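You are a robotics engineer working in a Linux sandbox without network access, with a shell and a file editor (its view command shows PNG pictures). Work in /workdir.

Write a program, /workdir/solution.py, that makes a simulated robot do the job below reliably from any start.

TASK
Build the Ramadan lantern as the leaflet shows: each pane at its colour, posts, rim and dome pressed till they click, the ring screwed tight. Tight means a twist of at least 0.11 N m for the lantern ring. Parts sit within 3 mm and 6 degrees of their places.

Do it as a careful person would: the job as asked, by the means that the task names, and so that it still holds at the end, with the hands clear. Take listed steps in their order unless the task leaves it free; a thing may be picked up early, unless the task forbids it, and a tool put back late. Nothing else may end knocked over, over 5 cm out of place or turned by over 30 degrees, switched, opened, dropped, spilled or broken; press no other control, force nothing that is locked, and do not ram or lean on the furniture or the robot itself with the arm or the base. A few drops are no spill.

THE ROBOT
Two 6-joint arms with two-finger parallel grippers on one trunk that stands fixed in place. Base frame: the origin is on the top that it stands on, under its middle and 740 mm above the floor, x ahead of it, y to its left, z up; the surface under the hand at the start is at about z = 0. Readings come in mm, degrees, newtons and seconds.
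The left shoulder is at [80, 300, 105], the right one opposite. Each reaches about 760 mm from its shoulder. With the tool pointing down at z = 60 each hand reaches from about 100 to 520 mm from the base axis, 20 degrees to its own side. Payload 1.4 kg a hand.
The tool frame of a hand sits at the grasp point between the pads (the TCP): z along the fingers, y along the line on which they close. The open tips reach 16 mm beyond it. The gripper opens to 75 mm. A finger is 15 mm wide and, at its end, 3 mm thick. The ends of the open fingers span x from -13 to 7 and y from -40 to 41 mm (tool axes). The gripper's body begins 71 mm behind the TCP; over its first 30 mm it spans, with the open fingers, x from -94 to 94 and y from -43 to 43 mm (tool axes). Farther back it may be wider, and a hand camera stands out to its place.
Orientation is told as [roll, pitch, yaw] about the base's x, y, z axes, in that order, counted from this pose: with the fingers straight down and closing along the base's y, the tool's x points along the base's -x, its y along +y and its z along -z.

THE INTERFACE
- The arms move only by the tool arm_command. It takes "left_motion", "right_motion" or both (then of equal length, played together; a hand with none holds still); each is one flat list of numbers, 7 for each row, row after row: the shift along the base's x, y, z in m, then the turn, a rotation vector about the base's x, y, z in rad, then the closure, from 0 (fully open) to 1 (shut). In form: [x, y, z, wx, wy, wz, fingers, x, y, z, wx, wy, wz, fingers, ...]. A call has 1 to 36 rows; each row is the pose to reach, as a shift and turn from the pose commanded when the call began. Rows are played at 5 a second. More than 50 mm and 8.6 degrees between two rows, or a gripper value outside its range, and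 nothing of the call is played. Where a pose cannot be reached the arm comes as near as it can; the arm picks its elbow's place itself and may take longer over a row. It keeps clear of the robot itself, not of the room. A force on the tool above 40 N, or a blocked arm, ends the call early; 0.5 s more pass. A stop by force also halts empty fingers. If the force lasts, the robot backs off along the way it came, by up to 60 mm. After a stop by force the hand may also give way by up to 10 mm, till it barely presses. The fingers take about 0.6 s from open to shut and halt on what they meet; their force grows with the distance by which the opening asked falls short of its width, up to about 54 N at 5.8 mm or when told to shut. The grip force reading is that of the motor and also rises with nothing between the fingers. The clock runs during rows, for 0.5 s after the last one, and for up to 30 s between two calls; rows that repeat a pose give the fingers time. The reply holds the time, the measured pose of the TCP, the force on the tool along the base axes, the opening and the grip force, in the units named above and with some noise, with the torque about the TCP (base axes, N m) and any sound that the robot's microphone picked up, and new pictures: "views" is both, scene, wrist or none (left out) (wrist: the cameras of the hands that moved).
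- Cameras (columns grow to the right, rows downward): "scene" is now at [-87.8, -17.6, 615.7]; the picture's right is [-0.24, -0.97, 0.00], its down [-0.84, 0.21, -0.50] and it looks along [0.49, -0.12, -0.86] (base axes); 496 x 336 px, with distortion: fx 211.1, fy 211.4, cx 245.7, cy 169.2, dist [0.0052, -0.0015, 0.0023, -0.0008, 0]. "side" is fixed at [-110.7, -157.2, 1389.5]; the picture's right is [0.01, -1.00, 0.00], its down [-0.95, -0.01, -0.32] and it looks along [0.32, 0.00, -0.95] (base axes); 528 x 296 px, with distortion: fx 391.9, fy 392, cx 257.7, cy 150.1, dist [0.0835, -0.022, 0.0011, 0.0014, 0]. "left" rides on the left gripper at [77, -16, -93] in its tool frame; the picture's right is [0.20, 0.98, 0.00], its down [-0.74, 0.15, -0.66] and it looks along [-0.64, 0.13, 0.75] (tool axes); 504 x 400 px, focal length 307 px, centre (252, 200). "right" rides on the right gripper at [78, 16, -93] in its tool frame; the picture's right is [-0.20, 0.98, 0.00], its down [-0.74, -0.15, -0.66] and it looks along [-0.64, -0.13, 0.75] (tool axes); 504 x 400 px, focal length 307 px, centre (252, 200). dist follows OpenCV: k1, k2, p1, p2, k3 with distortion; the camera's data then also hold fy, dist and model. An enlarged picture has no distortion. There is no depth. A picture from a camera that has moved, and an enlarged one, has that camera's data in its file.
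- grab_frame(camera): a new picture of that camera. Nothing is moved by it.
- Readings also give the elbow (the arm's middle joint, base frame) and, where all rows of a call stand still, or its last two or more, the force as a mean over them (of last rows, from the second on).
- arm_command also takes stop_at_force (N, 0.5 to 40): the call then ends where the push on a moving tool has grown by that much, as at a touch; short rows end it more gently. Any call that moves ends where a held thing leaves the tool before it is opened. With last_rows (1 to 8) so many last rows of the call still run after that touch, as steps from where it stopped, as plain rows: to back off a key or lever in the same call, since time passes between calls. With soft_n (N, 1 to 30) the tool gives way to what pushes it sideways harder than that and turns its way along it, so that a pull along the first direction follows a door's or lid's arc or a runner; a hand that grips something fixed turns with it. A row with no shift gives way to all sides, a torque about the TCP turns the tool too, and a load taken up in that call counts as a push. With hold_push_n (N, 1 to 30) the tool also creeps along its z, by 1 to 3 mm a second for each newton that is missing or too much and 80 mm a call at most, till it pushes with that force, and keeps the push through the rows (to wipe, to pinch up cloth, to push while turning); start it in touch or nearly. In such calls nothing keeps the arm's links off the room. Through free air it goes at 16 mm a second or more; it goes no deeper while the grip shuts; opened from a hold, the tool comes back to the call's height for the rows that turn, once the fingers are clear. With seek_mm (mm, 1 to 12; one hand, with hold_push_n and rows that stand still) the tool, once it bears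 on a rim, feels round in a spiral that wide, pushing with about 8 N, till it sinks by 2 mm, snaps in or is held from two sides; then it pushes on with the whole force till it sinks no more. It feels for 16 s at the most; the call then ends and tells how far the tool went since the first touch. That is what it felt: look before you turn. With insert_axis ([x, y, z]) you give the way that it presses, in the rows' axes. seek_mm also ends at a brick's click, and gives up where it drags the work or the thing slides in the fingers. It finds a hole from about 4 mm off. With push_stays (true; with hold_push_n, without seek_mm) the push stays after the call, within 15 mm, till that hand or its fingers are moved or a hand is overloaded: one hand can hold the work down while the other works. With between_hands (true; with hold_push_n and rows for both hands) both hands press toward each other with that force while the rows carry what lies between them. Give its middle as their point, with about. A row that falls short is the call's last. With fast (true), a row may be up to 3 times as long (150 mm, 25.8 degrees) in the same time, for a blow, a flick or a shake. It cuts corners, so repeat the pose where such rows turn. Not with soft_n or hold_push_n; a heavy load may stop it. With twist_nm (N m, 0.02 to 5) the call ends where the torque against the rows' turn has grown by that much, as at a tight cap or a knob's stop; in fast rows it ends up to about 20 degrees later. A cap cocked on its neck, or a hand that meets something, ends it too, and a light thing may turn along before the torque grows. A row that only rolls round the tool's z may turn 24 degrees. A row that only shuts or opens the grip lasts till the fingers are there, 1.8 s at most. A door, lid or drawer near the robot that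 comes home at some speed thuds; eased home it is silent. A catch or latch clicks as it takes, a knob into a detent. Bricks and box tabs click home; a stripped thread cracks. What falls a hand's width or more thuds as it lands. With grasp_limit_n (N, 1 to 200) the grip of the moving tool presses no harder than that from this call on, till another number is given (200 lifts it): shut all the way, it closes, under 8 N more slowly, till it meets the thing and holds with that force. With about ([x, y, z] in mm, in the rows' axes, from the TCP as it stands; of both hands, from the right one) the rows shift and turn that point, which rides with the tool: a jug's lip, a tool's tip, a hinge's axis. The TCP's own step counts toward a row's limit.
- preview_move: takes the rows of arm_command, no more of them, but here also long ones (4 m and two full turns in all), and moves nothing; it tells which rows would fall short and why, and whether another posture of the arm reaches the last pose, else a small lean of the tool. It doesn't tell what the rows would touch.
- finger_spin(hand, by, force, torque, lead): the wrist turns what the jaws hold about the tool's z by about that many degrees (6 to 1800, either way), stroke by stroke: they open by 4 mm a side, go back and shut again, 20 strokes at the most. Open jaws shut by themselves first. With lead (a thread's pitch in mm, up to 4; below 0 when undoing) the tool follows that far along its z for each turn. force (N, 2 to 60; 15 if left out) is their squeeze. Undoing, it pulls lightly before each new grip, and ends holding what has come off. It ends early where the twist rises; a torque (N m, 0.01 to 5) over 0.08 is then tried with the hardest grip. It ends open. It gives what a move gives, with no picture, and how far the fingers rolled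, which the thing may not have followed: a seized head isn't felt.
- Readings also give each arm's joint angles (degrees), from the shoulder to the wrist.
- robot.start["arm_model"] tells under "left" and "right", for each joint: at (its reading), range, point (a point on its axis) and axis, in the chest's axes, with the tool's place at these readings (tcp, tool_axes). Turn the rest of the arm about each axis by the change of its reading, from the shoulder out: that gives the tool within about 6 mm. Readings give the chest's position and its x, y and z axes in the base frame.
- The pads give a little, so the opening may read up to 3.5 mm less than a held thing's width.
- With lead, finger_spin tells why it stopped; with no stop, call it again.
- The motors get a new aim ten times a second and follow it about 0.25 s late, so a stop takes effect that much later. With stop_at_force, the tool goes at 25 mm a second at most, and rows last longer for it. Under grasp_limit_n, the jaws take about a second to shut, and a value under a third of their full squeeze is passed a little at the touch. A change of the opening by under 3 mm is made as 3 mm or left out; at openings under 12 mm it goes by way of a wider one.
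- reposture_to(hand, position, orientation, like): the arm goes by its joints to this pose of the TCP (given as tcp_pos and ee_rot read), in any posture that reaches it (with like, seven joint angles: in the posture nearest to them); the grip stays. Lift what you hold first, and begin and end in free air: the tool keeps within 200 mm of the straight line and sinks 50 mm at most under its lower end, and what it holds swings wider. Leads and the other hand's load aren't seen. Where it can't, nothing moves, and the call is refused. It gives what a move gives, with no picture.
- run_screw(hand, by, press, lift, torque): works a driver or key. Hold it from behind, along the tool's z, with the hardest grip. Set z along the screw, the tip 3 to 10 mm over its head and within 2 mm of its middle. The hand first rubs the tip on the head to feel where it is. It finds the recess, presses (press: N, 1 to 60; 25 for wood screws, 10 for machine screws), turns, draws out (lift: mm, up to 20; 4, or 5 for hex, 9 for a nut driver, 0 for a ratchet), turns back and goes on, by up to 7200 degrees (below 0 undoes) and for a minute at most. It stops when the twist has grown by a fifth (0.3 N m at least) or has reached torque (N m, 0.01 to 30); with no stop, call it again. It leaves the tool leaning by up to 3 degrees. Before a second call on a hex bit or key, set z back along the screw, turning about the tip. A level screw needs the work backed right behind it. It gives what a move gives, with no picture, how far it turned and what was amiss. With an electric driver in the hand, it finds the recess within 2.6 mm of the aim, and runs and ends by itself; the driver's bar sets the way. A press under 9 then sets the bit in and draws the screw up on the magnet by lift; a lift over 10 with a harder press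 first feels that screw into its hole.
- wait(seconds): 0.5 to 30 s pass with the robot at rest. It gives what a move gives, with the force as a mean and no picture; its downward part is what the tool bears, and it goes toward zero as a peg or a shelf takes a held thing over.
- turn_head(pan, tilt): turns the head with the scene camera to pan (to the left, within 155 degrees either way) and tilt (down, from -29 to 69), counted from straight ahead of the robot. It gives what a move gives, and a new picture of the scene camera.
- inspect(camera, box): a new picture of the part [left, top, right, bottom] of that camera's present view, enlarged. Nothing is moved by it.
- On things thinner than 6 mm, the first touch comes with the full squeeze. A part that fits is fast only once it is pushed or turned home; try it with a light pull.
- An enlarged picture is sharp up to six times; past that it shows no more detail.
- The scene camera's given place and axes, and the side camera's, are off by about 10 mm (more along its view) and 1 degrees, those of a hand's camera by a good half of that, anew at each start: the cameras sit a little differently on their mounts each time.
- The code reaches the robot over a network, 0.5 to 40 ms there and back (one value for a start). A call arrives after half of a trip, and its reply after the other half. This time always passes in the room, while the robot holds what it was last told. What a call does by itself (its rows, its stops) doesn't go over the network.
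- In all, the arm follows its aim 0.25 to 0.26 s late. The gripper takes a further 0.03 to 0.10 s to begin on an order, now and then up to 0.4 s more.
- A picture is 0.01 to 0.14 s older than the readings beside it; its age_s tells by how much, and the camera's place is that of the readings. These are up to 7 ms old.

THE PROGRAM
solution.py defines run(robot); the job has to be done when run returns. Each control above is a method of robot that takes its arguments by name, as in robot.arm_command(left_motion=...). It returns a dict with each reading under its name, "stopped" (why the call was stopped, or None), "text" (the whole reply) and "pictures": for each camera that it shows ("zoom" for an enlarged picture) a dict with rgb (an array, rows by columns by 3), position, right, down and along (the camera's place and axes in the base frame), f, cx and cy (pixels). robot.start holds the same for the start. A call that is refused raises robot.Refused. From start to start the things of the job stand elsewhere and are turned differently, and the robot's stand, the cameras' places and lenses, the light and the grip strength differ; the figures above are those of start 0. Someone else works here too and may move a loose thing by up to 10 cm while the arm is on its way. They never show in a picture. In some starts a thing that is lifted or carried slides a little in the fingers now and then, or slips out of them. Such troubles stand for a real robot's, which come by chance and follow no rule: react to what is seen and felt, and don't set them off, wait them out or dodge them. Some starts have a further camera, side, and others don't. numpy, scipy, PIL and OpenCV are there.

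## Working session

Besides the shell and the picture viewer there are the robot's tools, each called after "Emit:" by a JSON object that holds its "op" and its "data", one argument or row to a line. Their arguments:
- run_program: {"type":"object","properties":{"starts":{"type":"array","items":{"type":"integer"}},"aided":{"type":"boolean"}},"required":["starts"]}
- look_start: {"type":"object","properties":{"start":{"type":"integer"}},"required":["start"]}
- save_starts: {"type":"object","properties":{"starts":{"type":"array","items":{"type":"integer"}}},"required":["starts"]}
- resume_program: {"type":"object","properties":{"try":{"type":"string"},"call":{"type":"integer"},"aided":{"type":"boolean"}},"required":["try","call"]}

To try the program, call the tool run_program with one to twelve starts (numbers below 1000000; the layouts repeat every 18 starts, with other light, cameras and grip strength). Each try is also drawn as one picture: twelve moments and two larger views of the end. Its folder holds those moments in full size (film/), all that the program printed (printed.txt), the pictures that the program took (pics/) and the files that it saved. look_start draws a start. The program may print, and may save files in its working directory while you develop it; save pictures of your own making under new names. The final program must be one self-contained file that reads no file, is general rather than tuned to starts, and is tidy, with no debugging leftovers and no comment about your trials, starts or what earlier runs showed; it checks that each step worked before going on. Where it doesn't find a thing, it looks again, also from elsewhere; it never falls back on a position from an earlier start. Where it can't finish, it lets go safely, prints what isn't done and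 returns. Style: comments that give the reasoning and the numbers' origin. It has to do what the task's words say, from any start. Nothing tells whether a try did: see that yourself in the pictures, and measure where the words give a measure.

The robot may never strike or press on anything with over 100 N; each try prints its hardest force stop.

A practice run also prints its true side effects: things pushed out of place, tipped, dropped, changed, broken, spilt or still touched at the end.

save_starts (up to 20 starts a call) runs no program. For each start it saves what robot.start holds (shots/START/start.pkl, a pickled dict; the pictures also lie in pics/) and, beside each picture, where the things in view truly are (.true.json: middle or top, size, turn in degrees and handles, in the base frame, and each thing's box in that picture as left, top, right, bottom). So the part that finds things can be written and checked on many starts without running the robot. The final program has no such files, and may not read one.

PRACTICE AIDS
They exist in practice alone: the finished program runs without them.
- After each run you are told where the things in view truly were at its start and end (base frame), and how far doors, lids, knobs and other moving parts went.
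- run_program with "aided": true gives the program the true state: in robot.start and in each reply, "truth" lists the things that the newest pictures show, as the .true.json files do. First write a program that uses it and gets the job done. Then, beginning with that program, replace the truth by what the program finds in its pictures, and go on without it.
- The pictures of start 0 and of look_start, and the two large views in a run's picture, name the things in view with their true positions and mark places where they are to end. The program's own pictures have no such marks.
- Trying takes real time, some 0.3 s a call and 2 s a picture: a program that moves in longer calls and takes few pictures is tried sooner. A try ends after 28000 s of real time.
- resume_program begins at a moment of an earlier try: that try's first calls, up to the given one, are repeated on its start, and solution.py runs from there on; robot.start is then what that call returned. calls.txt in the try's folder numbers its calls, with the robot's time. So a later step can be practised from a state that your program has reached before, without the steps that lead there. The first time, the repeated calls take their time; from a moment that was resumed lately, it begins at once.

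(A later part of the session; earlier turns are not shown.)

```bash
cd /workdir; cat dev/arm.py dev/cell.py dev/body.py
```

```text
# ---------------------------------------------------------------- driving a soft arm
# Both figures were read off the arm: the stiffness from how far it trails under a known push, the
# friction from how far a command has to reverse before a joint follows.

STIFFNESS = np.array([80.0, 80, 80, 10, 10, 10])        # N m per rad
FRICTION = np.array([0.3, 0.5, 0.55, 0.45, 0.42, 0.35])     # degrees
# What is wrong with an arm's readings, as first guess and spread: each joint's offset and play
# (degrees), its flex (degrees per N m), and the camera's seat (mm, degrees).
ERRORS = np.r_[[0.0] * 6, [0.13] * 6, [0, 0.07, 0.03, 0.4, 0.6, 0], [0.0] * 6]
SPREAD = np.r_[[1.5] * 3, [3.0] * 3, [0.08] * 6, [0.01, 0.04, 0.04, 0.2, 0.2, 0.2], [6.0] * 3, [1.0] * 3]
MASSES = ((1, 1.2, (0, 0, 170)), (2, 0.9, (-50, 0, 140)), (3, 0.45, (0, 0, 60)), (5, 0.9, (-35, 0, -110)))


def torques(hand, q, link, point, force):
    """The torque (N m) at each joint from a force (N) on a point of this link."""
    frames = links(hand, q)
    at = frames[link] @ np.r_[point, 1.0]
    return np.stack([np.sum(f[..., :3, axis] * np.cross(at[..., :3] - f[..., :3, 3], force), -1) * (j <= link)
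                     for j, (f, axis) in enumerate(zip(frames[:5] + frames[4:5], (2, 1, 1, 1, 0, 2)))], -1) / 1000


def weight_torques(hand, q):
    return sum(torques(hand, q, link, point, -9.81 * mass * Z) for link, mass, point in MASSES)


def misreading(errors, lag, load):
    """True minus read joint angles; lag (-1 to 1) tells to which side each joint's play is taken up."""
    return errors[:6] - errors[6:12] * lag + errors[12:18] * load


def camera_pose(pic):
    return pose(Rot.from_matrix(np.array([pic['right'], pic['down'], pic['along']]).T).as_matrix(), pic['position'])


class Arm:
    """One arm. All poses and joint angles that go in or come out are true ones, not readings."""

    def __init__(self, cell, hand):
        self.cell, self.hand, self.other = cell, hand, None
        self.errors, self.slack = ERRORS.copy(), 20.0
        self.lag, self.side, self.sag, self.free_sag = np.zeros((4, 6))
        self.closure, self.push, self.shoulder = 0.0, np.zeros(6), np.array([60, 300 * SIDE[hand], 0])
        self.held = self.grip = self.held_width = None      # what it holds, the pose of that in the tool, the opening
        self.take(cell.robot.start)
        self.aim = fk(hand, self.q)
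        self.mount = inv(self.aim) @ camera_pose(cell.robot.start['pictures'][hand])

    def take(self, reply):
        roll, pitch, yaw = reply[self.hand + '_ee_rot']
        self.q = ik(self.hand, shifted(*reply[self.hand + '_tcp_pos']) @ rz(yaw) @ ry(pitch) @ rx(roll) @ DOWN)
        self.width = float(reply[self.hand + '_width'])
        self.force, self.torque = (np.array(reply.get(self.hand + key, np.zeros(3)), float) for key in ('_contact_force', '_ft_torque'))

    @property
    def joints(self):
        return self.q + misreading(self.errors, self.lag, weight_torques(self.hand, self.q) - self.push)

    @property
    def T(self):
        return fk(self.hand, self.joints)

    def camera(self, joints, errors=None):
        return fk(self.hand, joints) @ self.mount @ small((self.errors if errors is None else errors)[18:])

    def margin(self, joints):
        return margin(joints - self.errors[:6])

    def hold(self, thing, grip):
        self.held, self.grip, self.held_width = thing, grip, self.width

    def load(self):
        return np.c_[apply(self.grip, self.held.skin), np.zeros(len(self.held.skin))] if self.held else None

    def balls(self):
        centres, radii = arm_balls(self.hand, self.joints, self.width, self.load())
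        return centres[0], radii + self.slack

    def torques(self, wrench, point=(0, 0, 0)):
        """The joint torques that put this force (N) and moment (N m), in base axes, on a point of the tool."""
        force, moment = np.asarray(wrench[:3], float), np.asarray(wrench[3:], float)
        moment = moment + np.cross(self.T[:3, :3] @ point, force) / 1000
        return np.r_[force / 1000, moment] @ jacobian(self.hand, self.joints)

    def wrench(self, point=(0, 0, 0)):
        """The force and moment that the joints' springs now put on a point of the tool, beyond their friction."""
        lead = ik(self.hand, self.aim) - self.q - self.sag - FRICTION * self.side
        return np.linalg.solve(np.array([self.torques(w, point) for w in np.eye(6)]).T, np.radians(lead) * STIFFNESS)

    def relax(self, rows=4):
        """Take the push off, where the tool stands."""
        self.follow([self.joints] * rows, push=np.linspace(self.push, 0 * self.push, rows + 1)[1:], touching=True, rest=2)

    def follow(self, path, push=0.0, rest=2, touching=False, leeway=0.8, **options):
        """Play a path of postures, one to a row.

        The command runs ahead of each joint by its friction and by the sag that was last seen in free air.
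        push holds joint torques to exert, for all rows or for each: it is asked for as a lead on the springs."""
        path = np.atleast_2d(path)
        push = np.broadcast_to(push, path.shape)
        sides = [self.side]
        for step in np.diff(np.vstack([self.joints, path]), axis=0):
            sides.append(np.clip(sides[-1] + step / 0.08, -1, 1))
        sides = np.array(sides[1:])
        reads = path - misreading(self.errors, sides, weight_torques(self.hand, path) - push)
        orders = reads + FRICTION * sides + self.sag + np.degrees(push / STIFFNESS)
        orders = np.clip(orders, LIMITS[:, 0] + 0.5, LIMITS[:, 1] - 0.5)
        rows = [ik(self.hand, self.aim)]
        for order in orders:
            parts = int(stride(self.hand, np.array([rows[-1], order]))[0] / 40) + 1
            rows += list(np.linspace(rows[-1], order, parts + 1)[1:])
        rows = fk(self.hand, np.array(rows[1:] + rows[-1:] * rest))
        before = self.q
        for batch in np.array_split(rows, math.ceil(len(rows) / 36)):
            motion = [float(x) for T in batch for x in
                      (*(T[:3, 3] - self.aim[:3, 3]) / 1000, *turn_between(self.aim, T), self.closure)]
            reply = self.cell.call('arm_command', **{self.hand + '_motion': motion}, **options)
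            self.aim = batch[-1]
            if reply['stopped'] or 'out of reach' in reply['text']:
                # The command has been cut back to somewhere unknown. The force reading tells how far it leads.
                lead = np.degrees(self.torques(-np.r_[self.force, self.torque]) / STIFFNESS) * (not reply['stopped'])
                self.aim, self.push = fk(self.hand, self.q + lead), np.zeros(6)
                raise Stopped('the %s arm fell short: %s' % (self.hand, reply['stopped'] or 'out of reach'))
        # The motors went along the plan, bent so that it ends where they were read; the play trails them.
        went = reads + (self.q - reads[-1]) * np.linspace(0, 1, len(reads) + 1)[1:, None]
        for step in np.diff(np.vstack([before, went]), axis=0):
            self.lag = np.clip(self.lag + step / np.maximum(self.errors[6:12], 0.03), -1, 1)
        self.side, self.push = sides[-1], push[-1]
        if not touching:
            self.sag = np.clip(orders[-1] - self.q - FRICTION * self.side, self.free_sag - leeway, self.free_sag + leeway)

    def travel(self, goal, parking=False):
        """Go to a posture or pose by a free way, slowly where it is tight and at the way's corners."""
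        goal = goal if goal.ndim == 1 else ik(self.hand, goal)
        if self.margin(goal) < 0:
            raise Trouble('the %s arm cannot reach its goal' % self.hand)
        if arms_apart(self, np.linspace(self.joints, goal, 8)[1:]).min() < 30 and not parking:
            self.other.park()
        way, path = route(self, goal), []
        for a, b in zip(way, way[1:]):
            postures, along = leg(self.hand, a, b, 6.0)
            speed = np.minimum(0.6 * clearance(self, postures), 0.7 * np.minimum(along, along[-1] - along))
            rows = np.r_[0, np.cumsum(np.diff(along) / np.clip(speed[1:] + 5, 6, 36))]
            share = np.interp(np.linspace(0, rows[-1], int(rows[-1]) + 2)[1:], rows, np.linspace(0, 1, len(rows)))
            path += list(a + share[:, None] * (b - a))
        self.follow(path, leeway=3.0)
        self.free_sag = self.sag

    def park(self):
        """Go high above this arm's own side of the table, out of the other's way."""
        home = ik(self.hand, shifted(230, 300 * SIDE[self.hand], 240) @ ry(-25) @ DOWN)
        if np.abs(self.joints - home).max() > 5:
            self.travel(home, parking=True)

    def line(self, *goals, step=5.0, push=0.0, **options):
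        """Move the tool straight from pose to pose, so many mm to a row, while the push changes evenly."""
        poses = [self.T]
        for goal in goals:
            start = poses[-1]
            shift, spin = goal[:3, 3] - start[:3, 3], turn_between(start, goal)
            n = int(max(norm(shift), 100 * norm(spin)) / step) + 1
            poses += [pose(turn(spin * k / n) @ start[:3, :3], start[:3, 3] + shift * k / n) for k in range(1, n + 1)]
        path = ik(self.hand, np.array(poses[1:]))
        if self.margin(path).min() < -2:
            raise Trouble('the %s arm cannot follow a straight line there' % self.hand)
        self.follow(path, np.linspace(self.push, np.broadcast_to(push, 6), len(path) + 1)[1:], **options)

    def settle(self, goal, point=(0, 0, 0), within=0.8, tries=3):
        """Correct in free air until this point of the tool is where the goal pose has it."""
        for _ in range(tries):
            if norm(apply(self.T, point) - apply(goal, point)) < within:
                break
            self.line(goal)

    def fingers(self, opening, **options):
        """Set the opening (mm; 0 is the full squeeze) while the arm's command stays as it is."""
        self.closure = float(np.clip(1 - opening / FULL_OPENING, 0, 1))
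        motion = [0.0] * 6 + [self.closure]
        self.cell.call('arm_command', **{self.hand + '_motion': motion}, **options)     # the row waits for the fingers


# ---------------------------------------------------------------- the robot as a whole, and its calibration

MAST = [Piece(None, lathe([(45, 0), (45, 25)], 8), rough=True), Piece(None, block((-22, 22), (-22, 22), (0, 700)), rough=True)]


class Cell:
    """The robot, what it knows of the room, and the pictures by which it has measured its own errors."""

    def __init__(self, robot):
        self.robot, self.things = robot, [Thing('mast', MAST, shifted(-10), 5.0)]
        self.arms = {hand: Arm(self, hand) for hand in SIDE}
        self.left, self.right = self.arms.values()
        self.left.other, self.right.other = self.right, self.left
        self.lens = dict(robot.start['pictures'])
        self.base = Thing('base', base_model(['glass'] * 6), turns=6)
        self.things.append(self.base)
        self.walls, self.racks, self.parts, self.site = [], [], [], None     # the site is where the base is to stand
        self.floor = 100.0      # until the table has been searched, the hands stay above anything on it
        self.head_error, self.sightings, self.marks = np.zeros(6), [], []

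    def obstacles(self):
        return [t for t in self.things + self.walls if t.T is not None and t not in (self.left.held, self.right.held)]

    def nearest_arm(self, thing):
        return min(self.arms.values(), key=lambda arm: norm(thing.T[:3, 3] - arm.shoulder))

    def parts_in(self, holder):
        return [t for t in self.things if t.holder is holder]

    def put(self, thing, T):
        """Note where a thing is; what stands in it goes with it."""
        thing.T = T
        for part in self.parts_in(thing):
            part.T = None if T is None else T @ part.seat

    def set_in(self, part, holder, seat):
        part.holder, part.seat, part.T = holder, seat, holder.T @ seat

    def whole(self, thing):
        """The model of a thing with all that stands in it."""
        return thing.model + [q.placed(part.seat) for part in self.parts_in(thing) for q in part.model]

    def call(self, control, **arguments):
        try:
            reply = getattr(self.robot, control)(**arguments)
        except self.robot.Refused as refusal:
            raise Trouble('%s was refused: %s' % (control, refusal))
        for arm in self.arms.values() if 'left_tcp_pos' in reply else ():
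            arm.take(reply)
            if arm.held:
                arm.held.T = arm.T @ arm.grip
                arm.held.clicked |= 'snap' in str(reply.get('heard'))
        return reply

    def camera(self, name):
        if name == 'scene':
            return camera_pose(self.lens[name]) @ small(self.head_error)
        return self.arms[name].camera(self.arms[name].joints)

    def look(self, name, points=None, border=8.0, box=None):
        """A picture from this camera, enlarged (up to six times) so that it just shows the points."""
        lens = self.lens[name]
        size = np.array(lens['rgb'].shape[1::-1])
        if points is not None:
            d = apply(inv(self.camera(name)), points)
            depth = np.maximum(d[:, 2:], 30.0)
            low = np.clip((lens['f'] * (d[:, :2] - border) / depth).min(0) + (lens['cx'], lens['cy']), 0, size)
            high = np.clip((lens['f'] * (d[:, :2] + border) / depth).max(0) + (lens['cx'], lens['cy']), 0, size)
            half = size * np.clip(((high - low) / size).max(), 1 / 6, 1) / 2
            middle = np.clip((low + high) / 2, half, size - half)
            box = np.r_[middle - half, middle + half]
        box = [int(round(x)) for x in ((0, 0, *size) if box is None else box)]
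        pic = self.call('inspect', camera=name, box=box)['pictures']['zoom']
        if name != 'scene':     # the camera's place has more digits than the tool's reading
            arm = self.arms[name]
            arm.q = ik(name, camera_pose(pic) @ inv(arm.mount))
            if arm.held:
                arm.held.T = arm.T @ arm.grip
        blockers = [b for a in self.arms.values()
                    for b in arm_blockers(a.hand, a.joints, a.width)[-1 if a.hand == name else 0:]]
        view = View(pic, self.camera(name), blockers)
        view.name = name
        view.readings = None if name == 'scene' else (arm.q, arm.lag, weight_torques(name, arm.q) - arm.push)
        return view

    def posed(self, name, readings, errors):
        """Where a camera was at these readings, if the robot has these errors."""
        if name == 'scene':
            return camera_pose(self.lens[name]) @ small(errors[name])
        q, lag, load = readings
        return self.arms[name].camera(q + misreading(errors[name], lag, load), errors[name])

    def sight(self, view, found, mark):
        """Keep a fitted pose for the calibration: that of a numbered flat thing, or (None) of the hand's own fingers."""
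        floor = np.r_[[0.3] * 3, [0.001] * 3]
        weights = np.linalg.cholesky(np.linalg.inv(0.3 * found.cov + np.diag(floor ** 2))).T
        self.sightings.append((view.name, view.readings, inv(view.T) @ found.T, weights, mark))

    def calibrate(self):
        """Find the errors of both arms and the head, and the marks' places, that agree best with all sightings."""
        def unpack(x):
            return {'left': x[:24], 'right': x[24:48], 'scene': x[48:54]}, x[54:].reshape(-1, 3)

        def misfit(x, sighting):
            errors, marks = unpack(x)
            name, readings, seen, weights, mark = sighting
            if mark is None:
                off = inv(self.arms[name].mount @ small(errors[name][18:]) @ seen)
            else:
                off = inv(self.posed(name, readings, errors) @ seen) @ shifted(*marks[mark][:2]) @ rz(marks[mark][2])
            return weights @ (sixes(off) * np.r_[1, 1, 1, np.radians([1, 1, 1])])

        x = np.r_[self.left.errors, self.right.errors, self.head_error, np.ravel(self.marks)]
        guess = np.r_[ERRORS, ERRORS, np.zeros(6), x[54:]]
        spread = np.r_[SPREAD, SPREAD, 8, 8, 15, 1, 1, 1, np.full(len(x) - 54, 1e3)]
        own = {'left': range(24), 'right': range(24, 48), 'scene': range(48, 54)}
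        for _ in range(3):
            H, g = np.diag(spread ** -2.0), (guess - x) / spread ** 2
            for sighting in self.sightings:
                mark = sighting[-1]
                used = [*own[sighting[0]], *([] if mark is None else range(54 + 3 * mark, 57 + 3 * mark))]
                r = misfit(x, sighting)
                J = np.array([misfit(x + 1e-3 * np.eye(len(x))[k], sighting) - r for k in used]).T / 1e-3
                trust = 1 / (1 + r @ r / 100) if len(self.sightings) > 8 else 1.0
                H[np.ix_(used, used)] += trust * J.T @ J
                g[used] -= trust * J.T @ r
            x = x + np.linalg.solve(H, g)
        errors, marks = unpack(x)
        self.left.errors, self.right.errors, self.head_error, self.marks = *errors.values(), list(marks)
        return [norm(misfit(x, sighting)) for sighting in self.sightings]


def measure_fingers(cell, arm):
    """See where the open fingers are in the hand's own camera, which ties that camera to the fingertips."""
    view = cell.look(arm.hand, box=(126, 60, 378, 260))
    view.blockers = []
    model = hand_model(round(arm.width))
    found = fit([view], model, arm.T, 6, 0.5, search=16, reach=5)
    found = fit([view], model, found.T, 3, 0.5)
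    if found.good(0.7):
        cell.sight(view, found, None)
    return found.good(0.7)


def calibrate_arm(cell, arm, count):
    """Look at the base from postures as unlike as possible, and learn the arm's errors as the views come in."""
    base, visited, seen, fingers, fresh = cell.base, [arm.joints], 0, False, arm.slack > 0
    arm.closure = 0.0
    for _ in range(2 * count):
        choices = viewpoints(arm, apply(base.T, (0, 0, 20)), (190, 400))
        if seen >= count or not len(choices):
            break
        unlike = cdist(choices, visited).min(1)
        visited.append(choices[np.argmax(unlike) if seen else np.argmin(np.abs(unlike - 30))])
        try:
            arm.travel(visited[-1])
        except Trouble:
            continue
        fingers = fingers or measure_fingers(cell, arm)
        doubt = 45.0 if fresh and seen < 3 else 15.0
        view, blockers = cell.look(arm.hand, apply(base.T, base.points), doubt), others(cell, base)
        found = fit([view], base.model, base.T, doubt, doubt / 7, doubt, blockers=blockers, reach=7)
        found = fit([view], base.model, found.T, 10, 3, blockers=blockers)
        if found.good(0.55, 80):
            seen += 1
            cell.sight(view, found, len(cell.marks) - 1)
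            cell.calibrate()
            base.T = shifted(*cell.marks[-1][:2]) @ rz(cell.marks[-1][2])
        note('calib', arm.hand, arm.joints, found.share, found.count, cell.marks[-1], view=view, items=[(base.model, found.T)])
    if seen < 3 or not fingers:
        raise Trouble('the %s hand cannot be calibrated' % arm.hand)
    arm.slack = 0.0


def calibrate(cell, count):
    """Have all three cameras look at the base where it now stands."""
    base = cell.base
    overlook(cell)
    found = glance(cell, 'scene', base, search=25, shift=20, tilt=2)
    if not found.good(0.5, 80):
        raise Trouble('the base is not where it was')
    cell.marks.append(np.r_[base.T[:2, 3], heading(base.T[:, 0])])
    cell.sight(found.view, fit([found.view], base.model, found.T, 10, 2), len(cell.marks) - 1)
    try:
        for arm in cell.arms.values():
            calibrate_arm(cell, arm, count)
    except Trouble:
        # The base may have been moved between two views, which would spoil the sums.
        cell.marks.pop()
        cell.sightings = [s for s in cell.sightings if s[-1] != len(cell.marks)]
        raise
    note('calibrated', np.array(cell.calibrate()), cell.head_error, cell.left.errors[:6], cell.right.errors[:6])


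# ---------------------------------------------------------------- the robot's own shape
# Measured in its pictures, in tool axes. A finger is a right-angled plate: its straight edge faces the
# camera at x = 7, its end is 12 mm wide at z = 16, and its far edge slopes away at about 45 degrees.

TIP = 16.0
FULL_OPENING = 75.0
CAMERA = {'left': np.array([77.0, -16.0, -93.0]), 'right': np.array([78.0, 16.0, -93.0])}


@functools.lru_cache(200)
def hand_model(opening):
    end = [(7, 0, TIP), (7, 2.8, TIP), (-4.6, 0, TIP), (-4.6, 2, TIP)]
    pad = [(7, 0, -7.7), (7, 6.85, -7.7), (-20.6, 0, -3), (-20.6, 2, -3)]
    neck = [(7, 2.4, -30), (7, 14, -30), (-46, 2.4, -30), (-46, 3, -30)]
    root = [(7, 3, -52), (7, 34, -52), (-92, 3, -42), (-92, 20, -52)]
    model = [Piece('dark', [(x, side * (y + opening / 2 + 0.1), z) for x, y, z in points], rough=rough)
             for side in (1, -1) for points, rough in ((end + pad, False), (pad + neck, False), (neck + root, True))]
    return model + [Piece('dark', block((-95, 12), (-43, 43), (-85, -48)), rough=True)]


# The rest of the arm as boxes for the pictures, and as balls (x, y, z, radius) for keeping clear.
LINK_BOXES = [[Piece(None, block(*size), rough=True) for size in sizes] for sizes in (
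    [((-40, 42), (-46, 46), (-105, 28))],
    [((-30, 30), (-42, 42), (-20, UPPER + 40))],
    [((-105, 40), (-58, 58), (-45, 90)), ((-100, -20), (-42, 42), (0, FORE + 40))],
    [((-82, 35), (-38, 38), (-30, 112))],
    [],
    [((-76, -12), (-32, 32), (-190, -85))])]
LINK_BALLS = [np.array(balls, float) for balls in (
    [(0, 0, -60, 58), (10, 0, 0, 60)],
    [(0, 0, z, 42) for z in (55, 110, 165, 215)],
    [(0, 0, 0, 58), (-55, 0, 35, 56)] + [(-60, 0, z, 42) for z in (95, 145, 195, 245)],
    [(-45, 0, 30, 36), (-47, 0, 76, 38), (0, 0, 45, 34)])]
TRUNK_BALLS, ARM_BALLS = sum(map(len, LINK_BALLS[:2])), sum(map(len, LINK_BALLS))


@functools.lru_cache(200)
def hand_balls(hand, opening):
    balls = []
    for z, thick, far in ((14.5, 3, -6), (10, 3.8, -10), (4.5, 4.8, -15), (-2, 6, -21), (-10, 8, -28),
                          (-20, 11, -37), (-31, 15, -52), (-44, 24, -92)):
        r = thick / 2
        balls += [(x, side * (opening / 2 + r), z, r) for x in np.linspace(7 - r, far + r, 5) for side in (1, -1)]
    balls += [(x, y, -68, 17) for x in (-78, -54, -30, -5) for y in (-26, 0, 26)]
    balls += [(x, y, -55, 5) for x in (-90, -66, -42, -18, 7) for y in (-38, 38)]
    balls += [(x, y, -55, 5) for x in (-90, 7) for y in (-19, 0, 19)]
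    balls += [(x, side * (opening / 2 + 16), -62, 12) for x in (-80, -42, -5) for side in (1, -1)]
    balls += [(-44, 0, z, 32) for z in (-105, -135, -165)]
    y = CAMERA[hand][1]
    return np.array(balls + [(5, y / 4, -112, 13), (30, y / 2, -110, 13), (55, y, -107, 13), (85, y, -102, 24)])


def arm_blockers(hand, q, opening):
    frames = links(hand, q)
    return list(zip(LINK_BOXES, frames)) + [(hand_model(round(opening)), frames[5])]


def arm_balls(hand, q, opening, load=None):
    """Centres (postures x balls x 3) and radii of the arm, the hand and, last, what it holds."""
    frames = links(hand, np.atleast_2d(q))
    tool = hand_balls(hand, round(opening))
    sets = LINK_BALLS + [tool if load is None else np.vstack([tool, load])]
    centres = [b[:, :3] @ np.swapaxes(T[:, :3, :3], 1, 2) + T[:, None, :3, 3]
               for b, T in zip(sets, frames[:4] + frames[5:])]
    return np.concatenate(centres, 1), np.concatenate([b[:, 3] for b in sets])
```

```bash
cd /workdir; cat dev/find.py dev/parts.py dev/dbg.py dev/main.py
```

```text
# ---------------------------------------------------------------- finding things on the table

TABLE = block(np.arange(92, 560, 4), np.arange(-780, 720, 4), (0,))     # all that either arm can reach
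OVERLOOK = np.array([0, -22, 62, 80, 0, 0.0])       # the hand high up, out of the head's sight of the table


class Pattern:
    """A thing in one of the ways that it rests on the table, for a search over all places and turns."""

    def __init__(self, model, rest, period):
        self.model = [Piece(q.colour, q.points, q.normal) for q in model if q.colour in MATERIALS.keys() - {'gap', 'bore'}]
        points = apply(rest, np.vstack([q.points for q in model]))
        self.rest, self.height, self.radius = rest, points[:, 2].max(), np.linalg.norm(points[:, :2], axis=1).max()
        self.blur = np.clip(self.radius / 24, 2.0, 10.0)
        self.yaws = np.linspace(0, period, math.ceil(np.radians(period) * self.radius / (2.5 * self.blur)), endpoint=False)

    @functools.lru_cache(2000)
    def probes(self, slope, yaw):
        """Points just inside and outside its outline, and their colours, for an eye that looks along x and so far down."""
        eye = shifted(z=self.height / 2) @ ry(90 + slope) @ rz(-90) @ shifted(z=-600)
        scale = min(1.5, 140 / math.hypot(self.radius, self.height / 2))
        view = View({'rgb': np.zeros((8, 8, 3)), 'f': 600 * scale, 'cx': 160, 'cy': 160}, eye)
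        view.h = view.w = 320
        T = rz(yaw) @ self.rest
        spots, n, colours = outline(view, self.model, T)
        some = np.linspace(0, len(spots) - 1, min(len(spots), 60)).astype(int)
        spots, out = apply(T, spots[some]), self.blur * n[some] @ view.R[:, :2].T
        return np.stack([spots - out, spots + 1.4 * out]), colours[some]

    def search(self, view, spots, blockers):
        """The best score (0 to 1) at each of these spots of the table, and the yaw that gives it."""
        scores, yaws = np.zeros((2, len(spots)))
        middle = spots + Z * self.height / 2
        shown = np.flatnonzero(view.inside(view.project(middle)) & (view.depth(middle) > 80))
        if not len(shown):
            return scores, yaws
        k = view.f / np.median(view.depth(middle[shown]))
        free = 1 - view.mask([apply(T, q.points) for model, T in view.blockers + blockers for q in model], k).astype(np.float32)
        free[[0, -1]] = free[:, [0, -1]] = 0
        around = cv2.blur(view.map(self.model[0].colour) * free, (int(1.5 * min(self.radius, 60) * k) + 1,) * 2)
        shown = shown[sample(around, view.project(middle[shown])) > 0.1]
        ray = middle[shown] - view.o
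        bearing = np.degrees(np.arctan2(ray[:, 1], ray[:, 0]))
        slopes = 12 * np.round(np.degrees(np.arctan2(-ray[:, 2], np.hypot(*ray.T[:2]))) / 12)
        maps = {c: np.dstack([cv2.GaussianBlur(view.map(c), (0, 0), 0.6 * self.blur * k), free])
                for c in {q.colour for q in self.model}}
        for slope in np.unique(slopes):
            group, bearings = shown[slopes == slope], bearing[slopes == slope]
            frames = (inv(view.T) @ shifted(*spots[group].T) @ rz(bearings))[:, :3].astype(np.float32)
            for yaw in self.yaws:
                points, colours = self.probes(slope, yaw)
                total, seen = 0, np.full(len(group), 0.25 * len(colours) + 1)      # so a mostly hidden thing scores low
                for c in set(colours):
                    d = frames[:, :, :3] @ points[:, colours == c].reshape(-1, 3).T.astype(np.float32) + frames[:, :, 3:]
                    uv = np.stack([view.c[i] + view.f * d[:, i] / np.maximum(d[:, 2], 1) for i in (0, 1)], -1)
                    inner, outer = np.split(sample(maps[c], uv), 2, axis=1)
                    weight = inner[..., 1] * outer[..., 1]
                    total = total + np.sum(weight * np.clip(inner[..., 0] - outer[..., 0], -0.3, 1), 1)
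                    seen = seen + weight.sum(1)
                better = total / seen > scores[group]
                scores[group[better]], yaws[group[better]] = (total / seen)[better], (bearings + yaw)[better]
        return scores, yaws


def candidates(cell, thing, views, rests, count=3):
    """The poses on the table at which the thing matches these views best, with their scores, best first."""
    found, own = [], [thing] + cell.parts_in(thing)
    for rest in rests:
        symmetric = thing in cell.parts and abs(rest[2, 2]) > 0.99
        pattern = Pattern(cell.whole(thing), rest, 360 / len(thing.alike) if symmetric else 360)
        spots = TABLE[np.all(TABLE[:, :2] % (4 if pattern.blur < 4 else 8) < 4, 1)]
        spots = spots[table_gaps(cell, spots, own, 1.0) > -15]
        scores, yaws = np.array([pattern.search(view, spots, others(cell, *own)) for view in views]).transpose(1, 0, 2)
        yaws, scores = yaws[scores.argmax(0), np.arange(len(spots))], scores.max(0)
        for _ in range(count):
            k = np.argmax(scores)
            found.append((scores[k], shifted(*spots[k]) @ rz(yaws[k]) @ rest))
            scores[np.linalg.norm(spots - spots[k], axis=1) < max(25, 0.6 * pattern.radius)] = 0
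    return [(score, T) for score, T in sorted(found, key=lambda f: -f[0])[:count] if score > 0.12]


def others(cell, *things):
    """What may stand in the way of a look at these things."""
    return [(t.model, t.T) for t in cell.things if t.T is not None and t not in things and t.lumps[0].colour]


def glance(cell, camera, thing, guess=None, search=12.0, shift=(10, 10, 2), tilt=(0.7, 0.7, 10), reach=3.0):
    """Fit a thing, with all that stands in it, to a new picture enlarged to where it is thought to be."""
    guess = thing.T if guess is None else guess
    model, blockers = cell.whole(thing), others(cell, thing, *cell.parts_in(thing))
    view = cell.look(camera, apply(guess, np.vstack([q.points for q in model])), search + 6)
    tilt = tilt * np.array([1, 1, 0.01 if thing.round and abs(guess[2, 2]) > 0.9 else 1])
    found = fit([view], model, guess, shift, tilt, search, pose(p=guess[:3, 3]), blockers, reach)
    found.view = view
    note('see', camera, thing.name, found.T, sixes(inv(guess) @ found.T), found.share, found.count, view=view, items=[(model, found.T)], blockers=blockers)
    return found


def see(arm, thing, **doubt):
    """Look at a thing with this hand's camera and, if it is about where it was, put its pose right."""
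    found = glance(arm.cell, arm.hand, thing, **doubt)
    if found.good(0.45):
        arm.cell.put(thing, found.T)
        thing.slack = 0.0
    return found.good(0.45)


def turn_to(arm, target, distances, ignore=()):
    """Go to the nearest posture that gives this hand's camera a clear look at the target, from above and aslant."""
    choices = viewpoints(arm, target, distances, turns=45, tilts=(0, 35))
    if len(choices):
        choices = choices[np.argsort(np.linalg.norm(choices - arm.joints, axis=1))[:25]]
        blockers = others(arm.cell, *ignore)
        covered = [hidden(eye, target + circle(12, 0, 6), blockers).sum() for eye in arm.camera(choices)[:, :3, 3]]
        arm.travel(choices[np.argmin(covered)])
    return len(choices) > 0


def look_over(arm, thing):
    """Go and see a thing as a whole before the hand comes near it."""
    near, own = 170 + thing.radius, [thing] + arm.cell.parts_in(thing)
    return not turn_to(arm, apply(thing.T, thing.middle), (near, near + 90), own) or see(arm, thing, search=20)


def overlook(cell):
    for arm in cell.arms.values():
        if np.abs(arm.joints - OVERLOOK).max() > 8:
            arm.travel(OVERLOOK, parking=True)


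def head_views(cell):
    """The whole table in eight enlarged pictures."""
    overlook(cell)
    return [cell.look('scene', block(x, (y - 200, y + 200), (0, 100)), 0)
            for x in ((120, 340), (300, 560)) for y in (-510, -170, 170, 510)]


def hand_views(cell, near):
    """Pictures from the hands of what lies behind things for the head, beginning near this point."""
    for spot in sorted(block((190, 430), (-520, -290, -60, 170, 380), (20,)), key=lambda p: norm(p - near)):
        for arm in sorted(cell.arms.values(), key=lambda arm: abs(norm(spot - arm.shoulder) - 330)):
            if not arm.held and turn_to(arm, spot, (260, 380)):
                yield [cell.look(arm.hand)]
                break


def pick_out(cell, thing, views, rests):
    """Check the likeliest places in a closer picture each, and note the thing at the one that fits best."""
    best = (0, None)
    for score, guess in candidates(cell, thing, views, rests):
        if score < best[0]:
            break
        found = glance(cell, views[0].name, thing, guess, 8, 12, (1.5, 1.5, 10), max(4, thing.radius / 18))
        note('candidate', thing.name, score, found.share, found.count)
        if found.good(0.5, 20) and score * found.share ** 2 > best[0]:
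            # The fit was free to leave the table, since the camera's place is unsure; the line of sight leads back to it.
            eye, seen, meant = found.view.o, apply(found.T, thing.middle), apply(guess, thing.middle)
            spot = eye + (seen - eye) * (meant - eye)[2] / (seen - eye)[2]
            best = (score * found.share ** 2, shifted(*spot) @ rz(np.degrees(found.x[5])) @ shifted(*-meant) @ guess)
    cell.put(thing, best[1])
    thing.slack = 3.0
    return best[1] is not None


def locate(cell, thing, views=None):
    """Search the table for a thing: with the head, and then with the hands' cameras."""
    last = TABLE.mean(0) if thing.T is None else thing.T[:3, 3]
    thing.holder = None
    cell.put(thing, None)
    floor, cell.floor = cell.floor, 100.0       # it may stand anywhere, so the hands keep above it
    try:
        if not pick_out(cell, thing, views or head_views(cell), thing.rests) \
                and not any(pick_out(cell, thing, views, thing.rests) for views in hand_views(cell, last)):
            raise Trouble('the %s is nowhere to be seen' % thing.name)
    finally:
        cell.floor = floor


def find_wall(views, outward, offsets):
    """The wall that faces this way: it is where the table's grey meets the walls' colour."""
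    line = offsets[:, None, None] * outward + np.arange(-800, 800, 10)[:, None] * np.cross(Z, outward)
    scores = 0
    for view in views:
        table, wall, beyond = (sample(view.map(colour), view.project(line + d * outward))
                               for colour, d in (('table', -4), ('wall', 4), ('wall', 16)))
        shown = view.inside(view.project(line)) & (line[..., 0] > 0)
        scores = scores + np.sum(table * np.minimum(wall, beyond) * shown, 1)
    note('wall', outward, offsets[np.argmax(scores)], scores.max())
    return Thing('wall', [Piece(None, block((0, 400), (-1000, 1000), (0, 900)))],
                 rz(heading(outward)) @ shifted(offsets[np.argmax(scores)]))


def find_room(cell, views, leaflet, slack):
    """Note the three walls and the leaflet's stand, which is taken to be solid behind the sheet."""
    cell.walls = []
    if not pick_out(cell, leaflet, [cell.look('scene')], leaflet.rests):
        raise Trouble('the leaflet is not seen')
    sheet = leaflet.points
    cell.walls = [Thing('stand', [Piece(None, np.vstack([sheet, sheet + 150 * X]))], leaflet.T)] \
        + [find_wall(views, way, np.arange(near, 850, 2.0)) for way, near in ((X, 400), (Y, 330), (-Y, 330))]
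    for wall in cell.walls:
        wall.slack = slack


def colour_scores(view, points, blockers=()):
    """How well those of the points that are in sight match each of the panes' colours."""
    points = points[~hidden(view.o, points, view.blockers + list(blockers))]
    return [sample(view.map(colour), view.project(points)).sum() / (len(points) + 1) for colour in COLOURS]


def read_marks(cell):
    """The colour of the mark at each of the base's six slots."""
    base = cell.base
    view = cell.look('scene', apply(base.T, base.points))
    mark = block((55.5, 57, 58.5), np.arange(-12, 13, 4), (BASE_TOP,))
    scores = np.array([colour_scores(view, apply(base.T @ rz(60 * k + 30), mark)) for k in range(6)])
    note('marks', scores.max(1), scores.argmax(1), np.sort(scores, 1)[:, 1])
    if scores.max(1).min() < 0.3:
        raise Trouble("the base's colour marks cannot be read")
    return [COLOURS[k] for k in scores.argmax(1)]


def match_panes(cell, rack, marks):
    """For each pane in the rack, the slot whose mark it matches; done for all together, so that each slot gets one."""
    panes = cell.parts_in(rack)
    view = cell.look('scene', apply(rack.T, np.vstack([q.points for q in cell.whole(rack)])))
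    face = block(np.arange(-17, 18, 4), (0,), np.arange(30, 99, 4))
    scores = np.array([colour_scores(view, apply(pane.T, face), others(cell, pane)) for pane in panes])
    _, slots = linear_sum_assignment(-scores[:, [COLOURS.index(colour) for colour in marks]])
    note('panes', scores.max(1), scores.argmax(1), np.sort(scores, 1)[:, 1], slots)
    if any(COLOURS[k] != marks[slot] for k, slot in zip(scores.argmax(1), slots)):
        raise Trouble("the panes' colours do not match the base's marks")
    return slots


# ---------------------------------------------------------------- the lantern's parts
# All sizes (mm) were measured in enlarged pictures of the parts. Each part's origin is the middle of its
# underside, and the corners of the six-sided ones lie on its x axis.

COLOURS = ('red', 'green', 'blue')
BASE_TOP, BASE_SIDE, WELL_FLOOR, WELL_SIDE = 30.4, 61.2, 16.3, 11.6     # the well is the candle's socket
SLOT_OUT, PIN_OUT, PIN_TOP = 48.9, 56.4, 38.0
PANE_HEIGHT, POST_HEIGHT, POST_PIN = 102.0, 90.0, 8.0
RIM_PLATE, COLLAR_TOP, COLLAR_OUT = 6.0, 16.0, 36.0
KNOB_TOP, STUD_TOP, CROWN_HEIGHT = 76.5, 98.0, 12.0
RING_LOOP = 32.4
RACK_PLACES = np.arange(100, -101, -40)
RACK_FLOOR = 5.0
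RING_ENTRY = 9.5        # how far above its seat the ring meets the stud's tip


def base_model(marks=()):
    model = [Piece('gold', lathe([(77, 0), (77, 5.8), (72.7, 16.4)], 6)),
             Piece('gold', lathe([(70.7, 16.4), (70.7, BASE_TOP)], 6))]
    for k, colour in enumerate(marks):
        model += [Piece(colour, block((52.85, 61.5), (-18, 18), (30.7,)), Z).placed(rz(60 * k + 30)),
                  Piece(colour, block((61.5,), (-18, 18), (18.6, 30.7)), X).placed(rz(60 * k + 30))]
    return model


def pane_model(colour):
    return [Piece(colour, block((-21, 21), (-2, 2), (0, PANE_HEIGHT)))]


def six_walls(outer, inner, bottom, top):
    return [Piece('gold', np.vstack([circle(r, z, 6, 60 * k)[:2] for r in (outer, inner) for z in (bottom, top)]))
            for k in range(6)]


def dome_model():
    profile = np.array([(49.2, 12), (52.4, 18), (48.2, 32.6), (33.5, 48.4), (13.5, 61)])
    model = [Piece('gold', lathe([(49.2, 0), profile[0]], 6)), Piece('gold', lathe(profile, 6)),
             Piece('gold', lathe([(11.9, 61), (11.9, KNOB_TOP)])),
             Piece('gold', lathe([(2.8, KNOB_TOP), (2.8, STUD_TOP - 1), (1.8, STUD_TOP)], 16))]
    for band, size in ((1, 4.1), (2, 3.0)):     # a dark dot sits in the middle of each face of two bands
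        low, high = (np.array([r * math.sqrt(0.75), 0, z]) for r, z in profile[band:band + 2])
        axes = np.array([Y, unit(high - low), np.cross(Y, unit(high - low))])
        dot = Piece('gap', circle(size, 0.3, 12) @ axes + (low + high) / 2, axes[2])
        model += [dot.placed(rz(30 + 60 * k)) for k in range(6)]
    return model


def ring_model():
    tube = apply(shifted(15.8) @ rx(90), circle(2.9, 0, 12))
    arc = Piece('gold', np.vstack([tube, apply(rz(15), tube)]))
    nut = [Piece('gold', lathe([(11.2, 0), (11.2, 11.4), (4, 17.4)], 24)),
           Piece('gold face', circle(11.1, 0), -Z), Piece('bore', circle(3.4, 0, 16), -Z)]
    return nut + [arc.placed(shifted(z=RING_LOOP) @ rx(90) @ rz(15 * k)) for k in range(24)]


POST = [Piece('brass', lathe([(5.5, 0), (5.5, POST_HEIGHT)], 24)),
        Piece('brass', lathe([(2.3, POST_HEIGHT), (2.3, 95.5), (0.8, POST_HEIGHT + POST_PIN)], 12))]
CANDLE = [Piece('wax', lathe([(11, 0), (11, 53)])), Piece('white', circle(11, 53), Z)]
RIM = six_walls(69.25, 40.25, 0, RIM_PLATE) + six_walls(42.8, 40.25, RIM_PLATE, COLLAR_TOP)
CROWN = [Piece('teal', lathe([(12.7, 0), (17, 4.5), (17, CROWN_HEIGHT)]), rough=True),
         Piece('teal face', circle(17, CROWN_HEIGHT), Z), Piece('bore', circle(3.4, CROWN_HEIGHT, 16), Z)]
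PANE_RACK = [Piece('wood', block((-32, 32), (-116.5, 116.5), (0, 22)))]
POST_RACK = [Piece('wood', block((-23.7, 23.7), (-118, 118), (0, 27.7)))]
LEAFLET = [Piece('paper', [(x + t, y, z) for y in (-212, 212) for x, z in ((0, 0), (80, 294)) for t in (0, 1)])]


# ---- dev only
import pickle, time, traceback, os, warnings; warnings.simplefilter("ignore")
np.set_printoptions(precision=2, suppress=True, linewidth=200)
DBG = dict(n=0, t0=time.time(), truth={}, time=0, calls=0, draw=True, stop=None, go_on=True)
def show(T): return np.r_[T[:3, 3], Rot.from_matrix(T[:3, :3]).as_euler('xyz', degrees=True)]
def fmt(a):
    if isinstance(a, tuple): a = np.array(a, float)
    if isinstance(a, np.ndarray): return ' '.join(str((show(a) if a.shape == (4, 4) else a).round(1 if a.size and np.abs(a).max() > 2 else 2)).split()).replace('[ ', '[').replace(' ]', ']').replace('. ', ' ')
    return '%.2f' % a if isinstance(a, float) else str(a)
def where(e): return ' < '.join('%s:%d' % (f.name, f.lineno) for f in traceback.extract_tb(e.__traceback__)[:0:-1][:7])
def drawn(v, items, blockers=()):
    im = np.clip(v.rgb[:, :, ::-1] * 1.25, 0, 255).astype(np.uint8).copy()
    for model, T, *bl in items:
        P, n, c = outline(v, model, T, bl[0] if bl else blockers)
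        if not len(P): continue
        uv = v.project(apply(T, P)); off, cl = find_edges(v, uv, n, c, 3); kk = v.f / max(60, np.median(v.depth(apply(T, P))))
        for p, o, k in zip(uv, off, cl):
            cv2.circle(im, tuple(np.round(p * 8).astype(int)), 6, (0, 255, 0) if k > 0.17 and abs(o) < max(1.2, .4 * kk) else (255, 0, 255), -1, cv2.LINE_AA, 3)
    return im
def note(*a, view=None, items=(), blockers=()):
    tag = ''
    if view is not None and DBG['draw']:
        DBG['n'] += 1; tag = '#%d@%d' % (DBG['n'], view.call)
        cv2.imwrite('v%03d.jpg' % DBG['n'], drawn(view, items, blockers), [cv2.IMWRITE_JPEG_QUALITY, 85])
    with open('log.txt', 'a') as f: print('c%d' % DBG['calls'], *map(fmt, a), tag, file=f)
_call = Cell.call
def _logged(self, control, **k):
    DBG['calls'] += 1
    t = time.time(); r = _call(self, control, **k); DBG[control] = DBG.get(control, 0) + time.time() - t; DBG['last'] = r if 'left_contact_force' in r else DBG.get('last'); DBG['time'] = r.get('time', DBG['time'])
    if r.get('truth'):
        with open('truth.txt', 'a') as f: print(DBG['calls'], [(t['name'], t.get('centre'), t.get('yaw'), t.get('size')) for t in (r['truth']['things'] if isinstance(r['truth'], dict) else r['truth'])], file=f)
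    extra = [l for l in r['text'].split('\n') if l and not l.startswith(('time', 'left_', 'right_', 'chest', 'head', 'right j', 'left j'))]
    if control == 'arm_command' and (extra or r['stopped']) or r.get('heard'): note('  TEXT', extra)
    return r
Cell.call = _logged
_look = Cell.look
def _looked(self, *a, **k):
    v = _look(self, *a, **k); v.call = DBG['calls']; return v
Cell.look = _looked
def save_state(cell, name):
    plain = lambda o, keys: {k: getattr(o, k) for k in keys if hasattr(o, k)}
    ix = lambda t: cell.things.index(t) if t else None
    st = dict(calls=DBG['calls'], cell=dict(plain(cell, ('floor', 'head_error', 'sightings', 'marks', 'site')), lens={k: {**{a: b for a, b in v.items() if a != 'rgb'}, 'rgb': np.zeros(v['rgb'].shape[:2] + (0,))} for k, v in cell.lens.items()}),
              arms={h: dict(plain(a, ('errors', 'slack', 'lag', 'side', 'sag', 'free_sag', 'closure', 'grip', 'push', 'aim', 'mount', 'q', 'width', 'held_width')), held=ix(a.held)) for h, a in cell.arms.items()},
              things=[dict(plain(t, ('name', 'T', 'slack', 'seat', 'place', 'home', 'clicked')), holder=ix(t.holder), colours=[q.colour for q in t.model]) for t in cell.things],
              walls=[(w.name, w.points, w.T, w.slack) for w in cell.walls])
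    pickle.dump(st, open('s%04d_%s.pkl' % (DBG['calls'], name.replace(' ', '_')), 'wb'))
def load_state(cell, path):
    st = pickle.load(open(path, 'rb')); DBG['calls'] = st['calls']; cell.__dict__.update(st['cell'])
    cell.walls = [Thing(n, [Piece(None, P)], T, s) for n, P, T, s in st['walls']]
    for t, d in zip(cell.things, st['things']):
        colours = d.pop('colours'); t.__dict__.update(d); t.holder = None if d['holder'] is None else cell.things[d['holder']]
        if t is cell.base: t.model = base_model(colours[2::2])
        elif t.name.endswith('pane'): t.model = pane_model(colours[0])
    for h, a in cell.arms.items():
        a.__dict__.update(st['arms'][h]); a.held = None if a.held is None else cell.things[a.held]
class Enough(BaseException): pass
_persist = persist
def persist(cell, thing, step, tries=5):
    top = not DBG.get('depth'); DBG['depth'] = DBG.get('depth', 0) + 1
    def guarded(cell, thing):
        save_state(cell, thing.name)
        try: return step(cell, thing)
        except Trouble: raise
        except Exception as e: note('CRASH', repr(e), where(e)); raise Trouble('CRASH ' + repr(e) + where(e))
    guarded.__name__ = getattr(step, '__name__', 'pull')
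    try:
        if top and DBG['stop'] and thing.name.endswith(DBG['stop']): raise Enough
        return _persist(cell, thing, guarded, tries)
    except Trouble:
        if not (top and DBG['go_on'] and thing.name.endswith(('candle', 'pane'))): raise
        print('SKIPPED', thing.name); note('SKIPPED', thing.name); clear_hands(cell); cell.parts.remove(thing)
    finally: DBG['depth'] -= 1
def run(robot):
    import cProfile, pstats
    pr = cProfile.Profile(); cell = Cell(robot); furnish(cell); DBG['cell'] = cell
    try:
        try: pr.runcall(main, cell); print('BUILT'); note('BUILT')
        except Trouble as e: print('GAVE UP', e); note('GAVE UP', e)
        except Enough: print('ENOUGH')
        save_state(cell, 'end'); clear_hands(cell)
    except Exception as e: print('CRASH', where(e), repr(e)); note('CRASH', repr(e), where(e))
    pstats.Stats(pr, stream=open('prof.txt', 'w')).sort_stats('cumtime').print_stats(45)
    print('real %.0f sim %.0f calls %d arm %.0f pics %.0f' % (time.time() - DBG['t0'], DBG['time'], DBG['calls'], DBG.get('arm_command', 0), DBG.get('inspect', 0)))
    if DBG['stop']: robot.turn_head(pan=150, tilt=-20)
def main(cell): build(cell)
def run(robot):
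    cell = Cell(robot)
    furnish(cell)
    try:
        build(cell)
        print('The lantern is built.')
    except Trouble as trouble:
        missing = [part.name for part in cell.parts if part.holder is not cell.base]
        print('Giving up: %s. Not done: %s.' % (trouble, ', '.join(missing + ['tightening the ring'])))
    clear_hands(cell)
```

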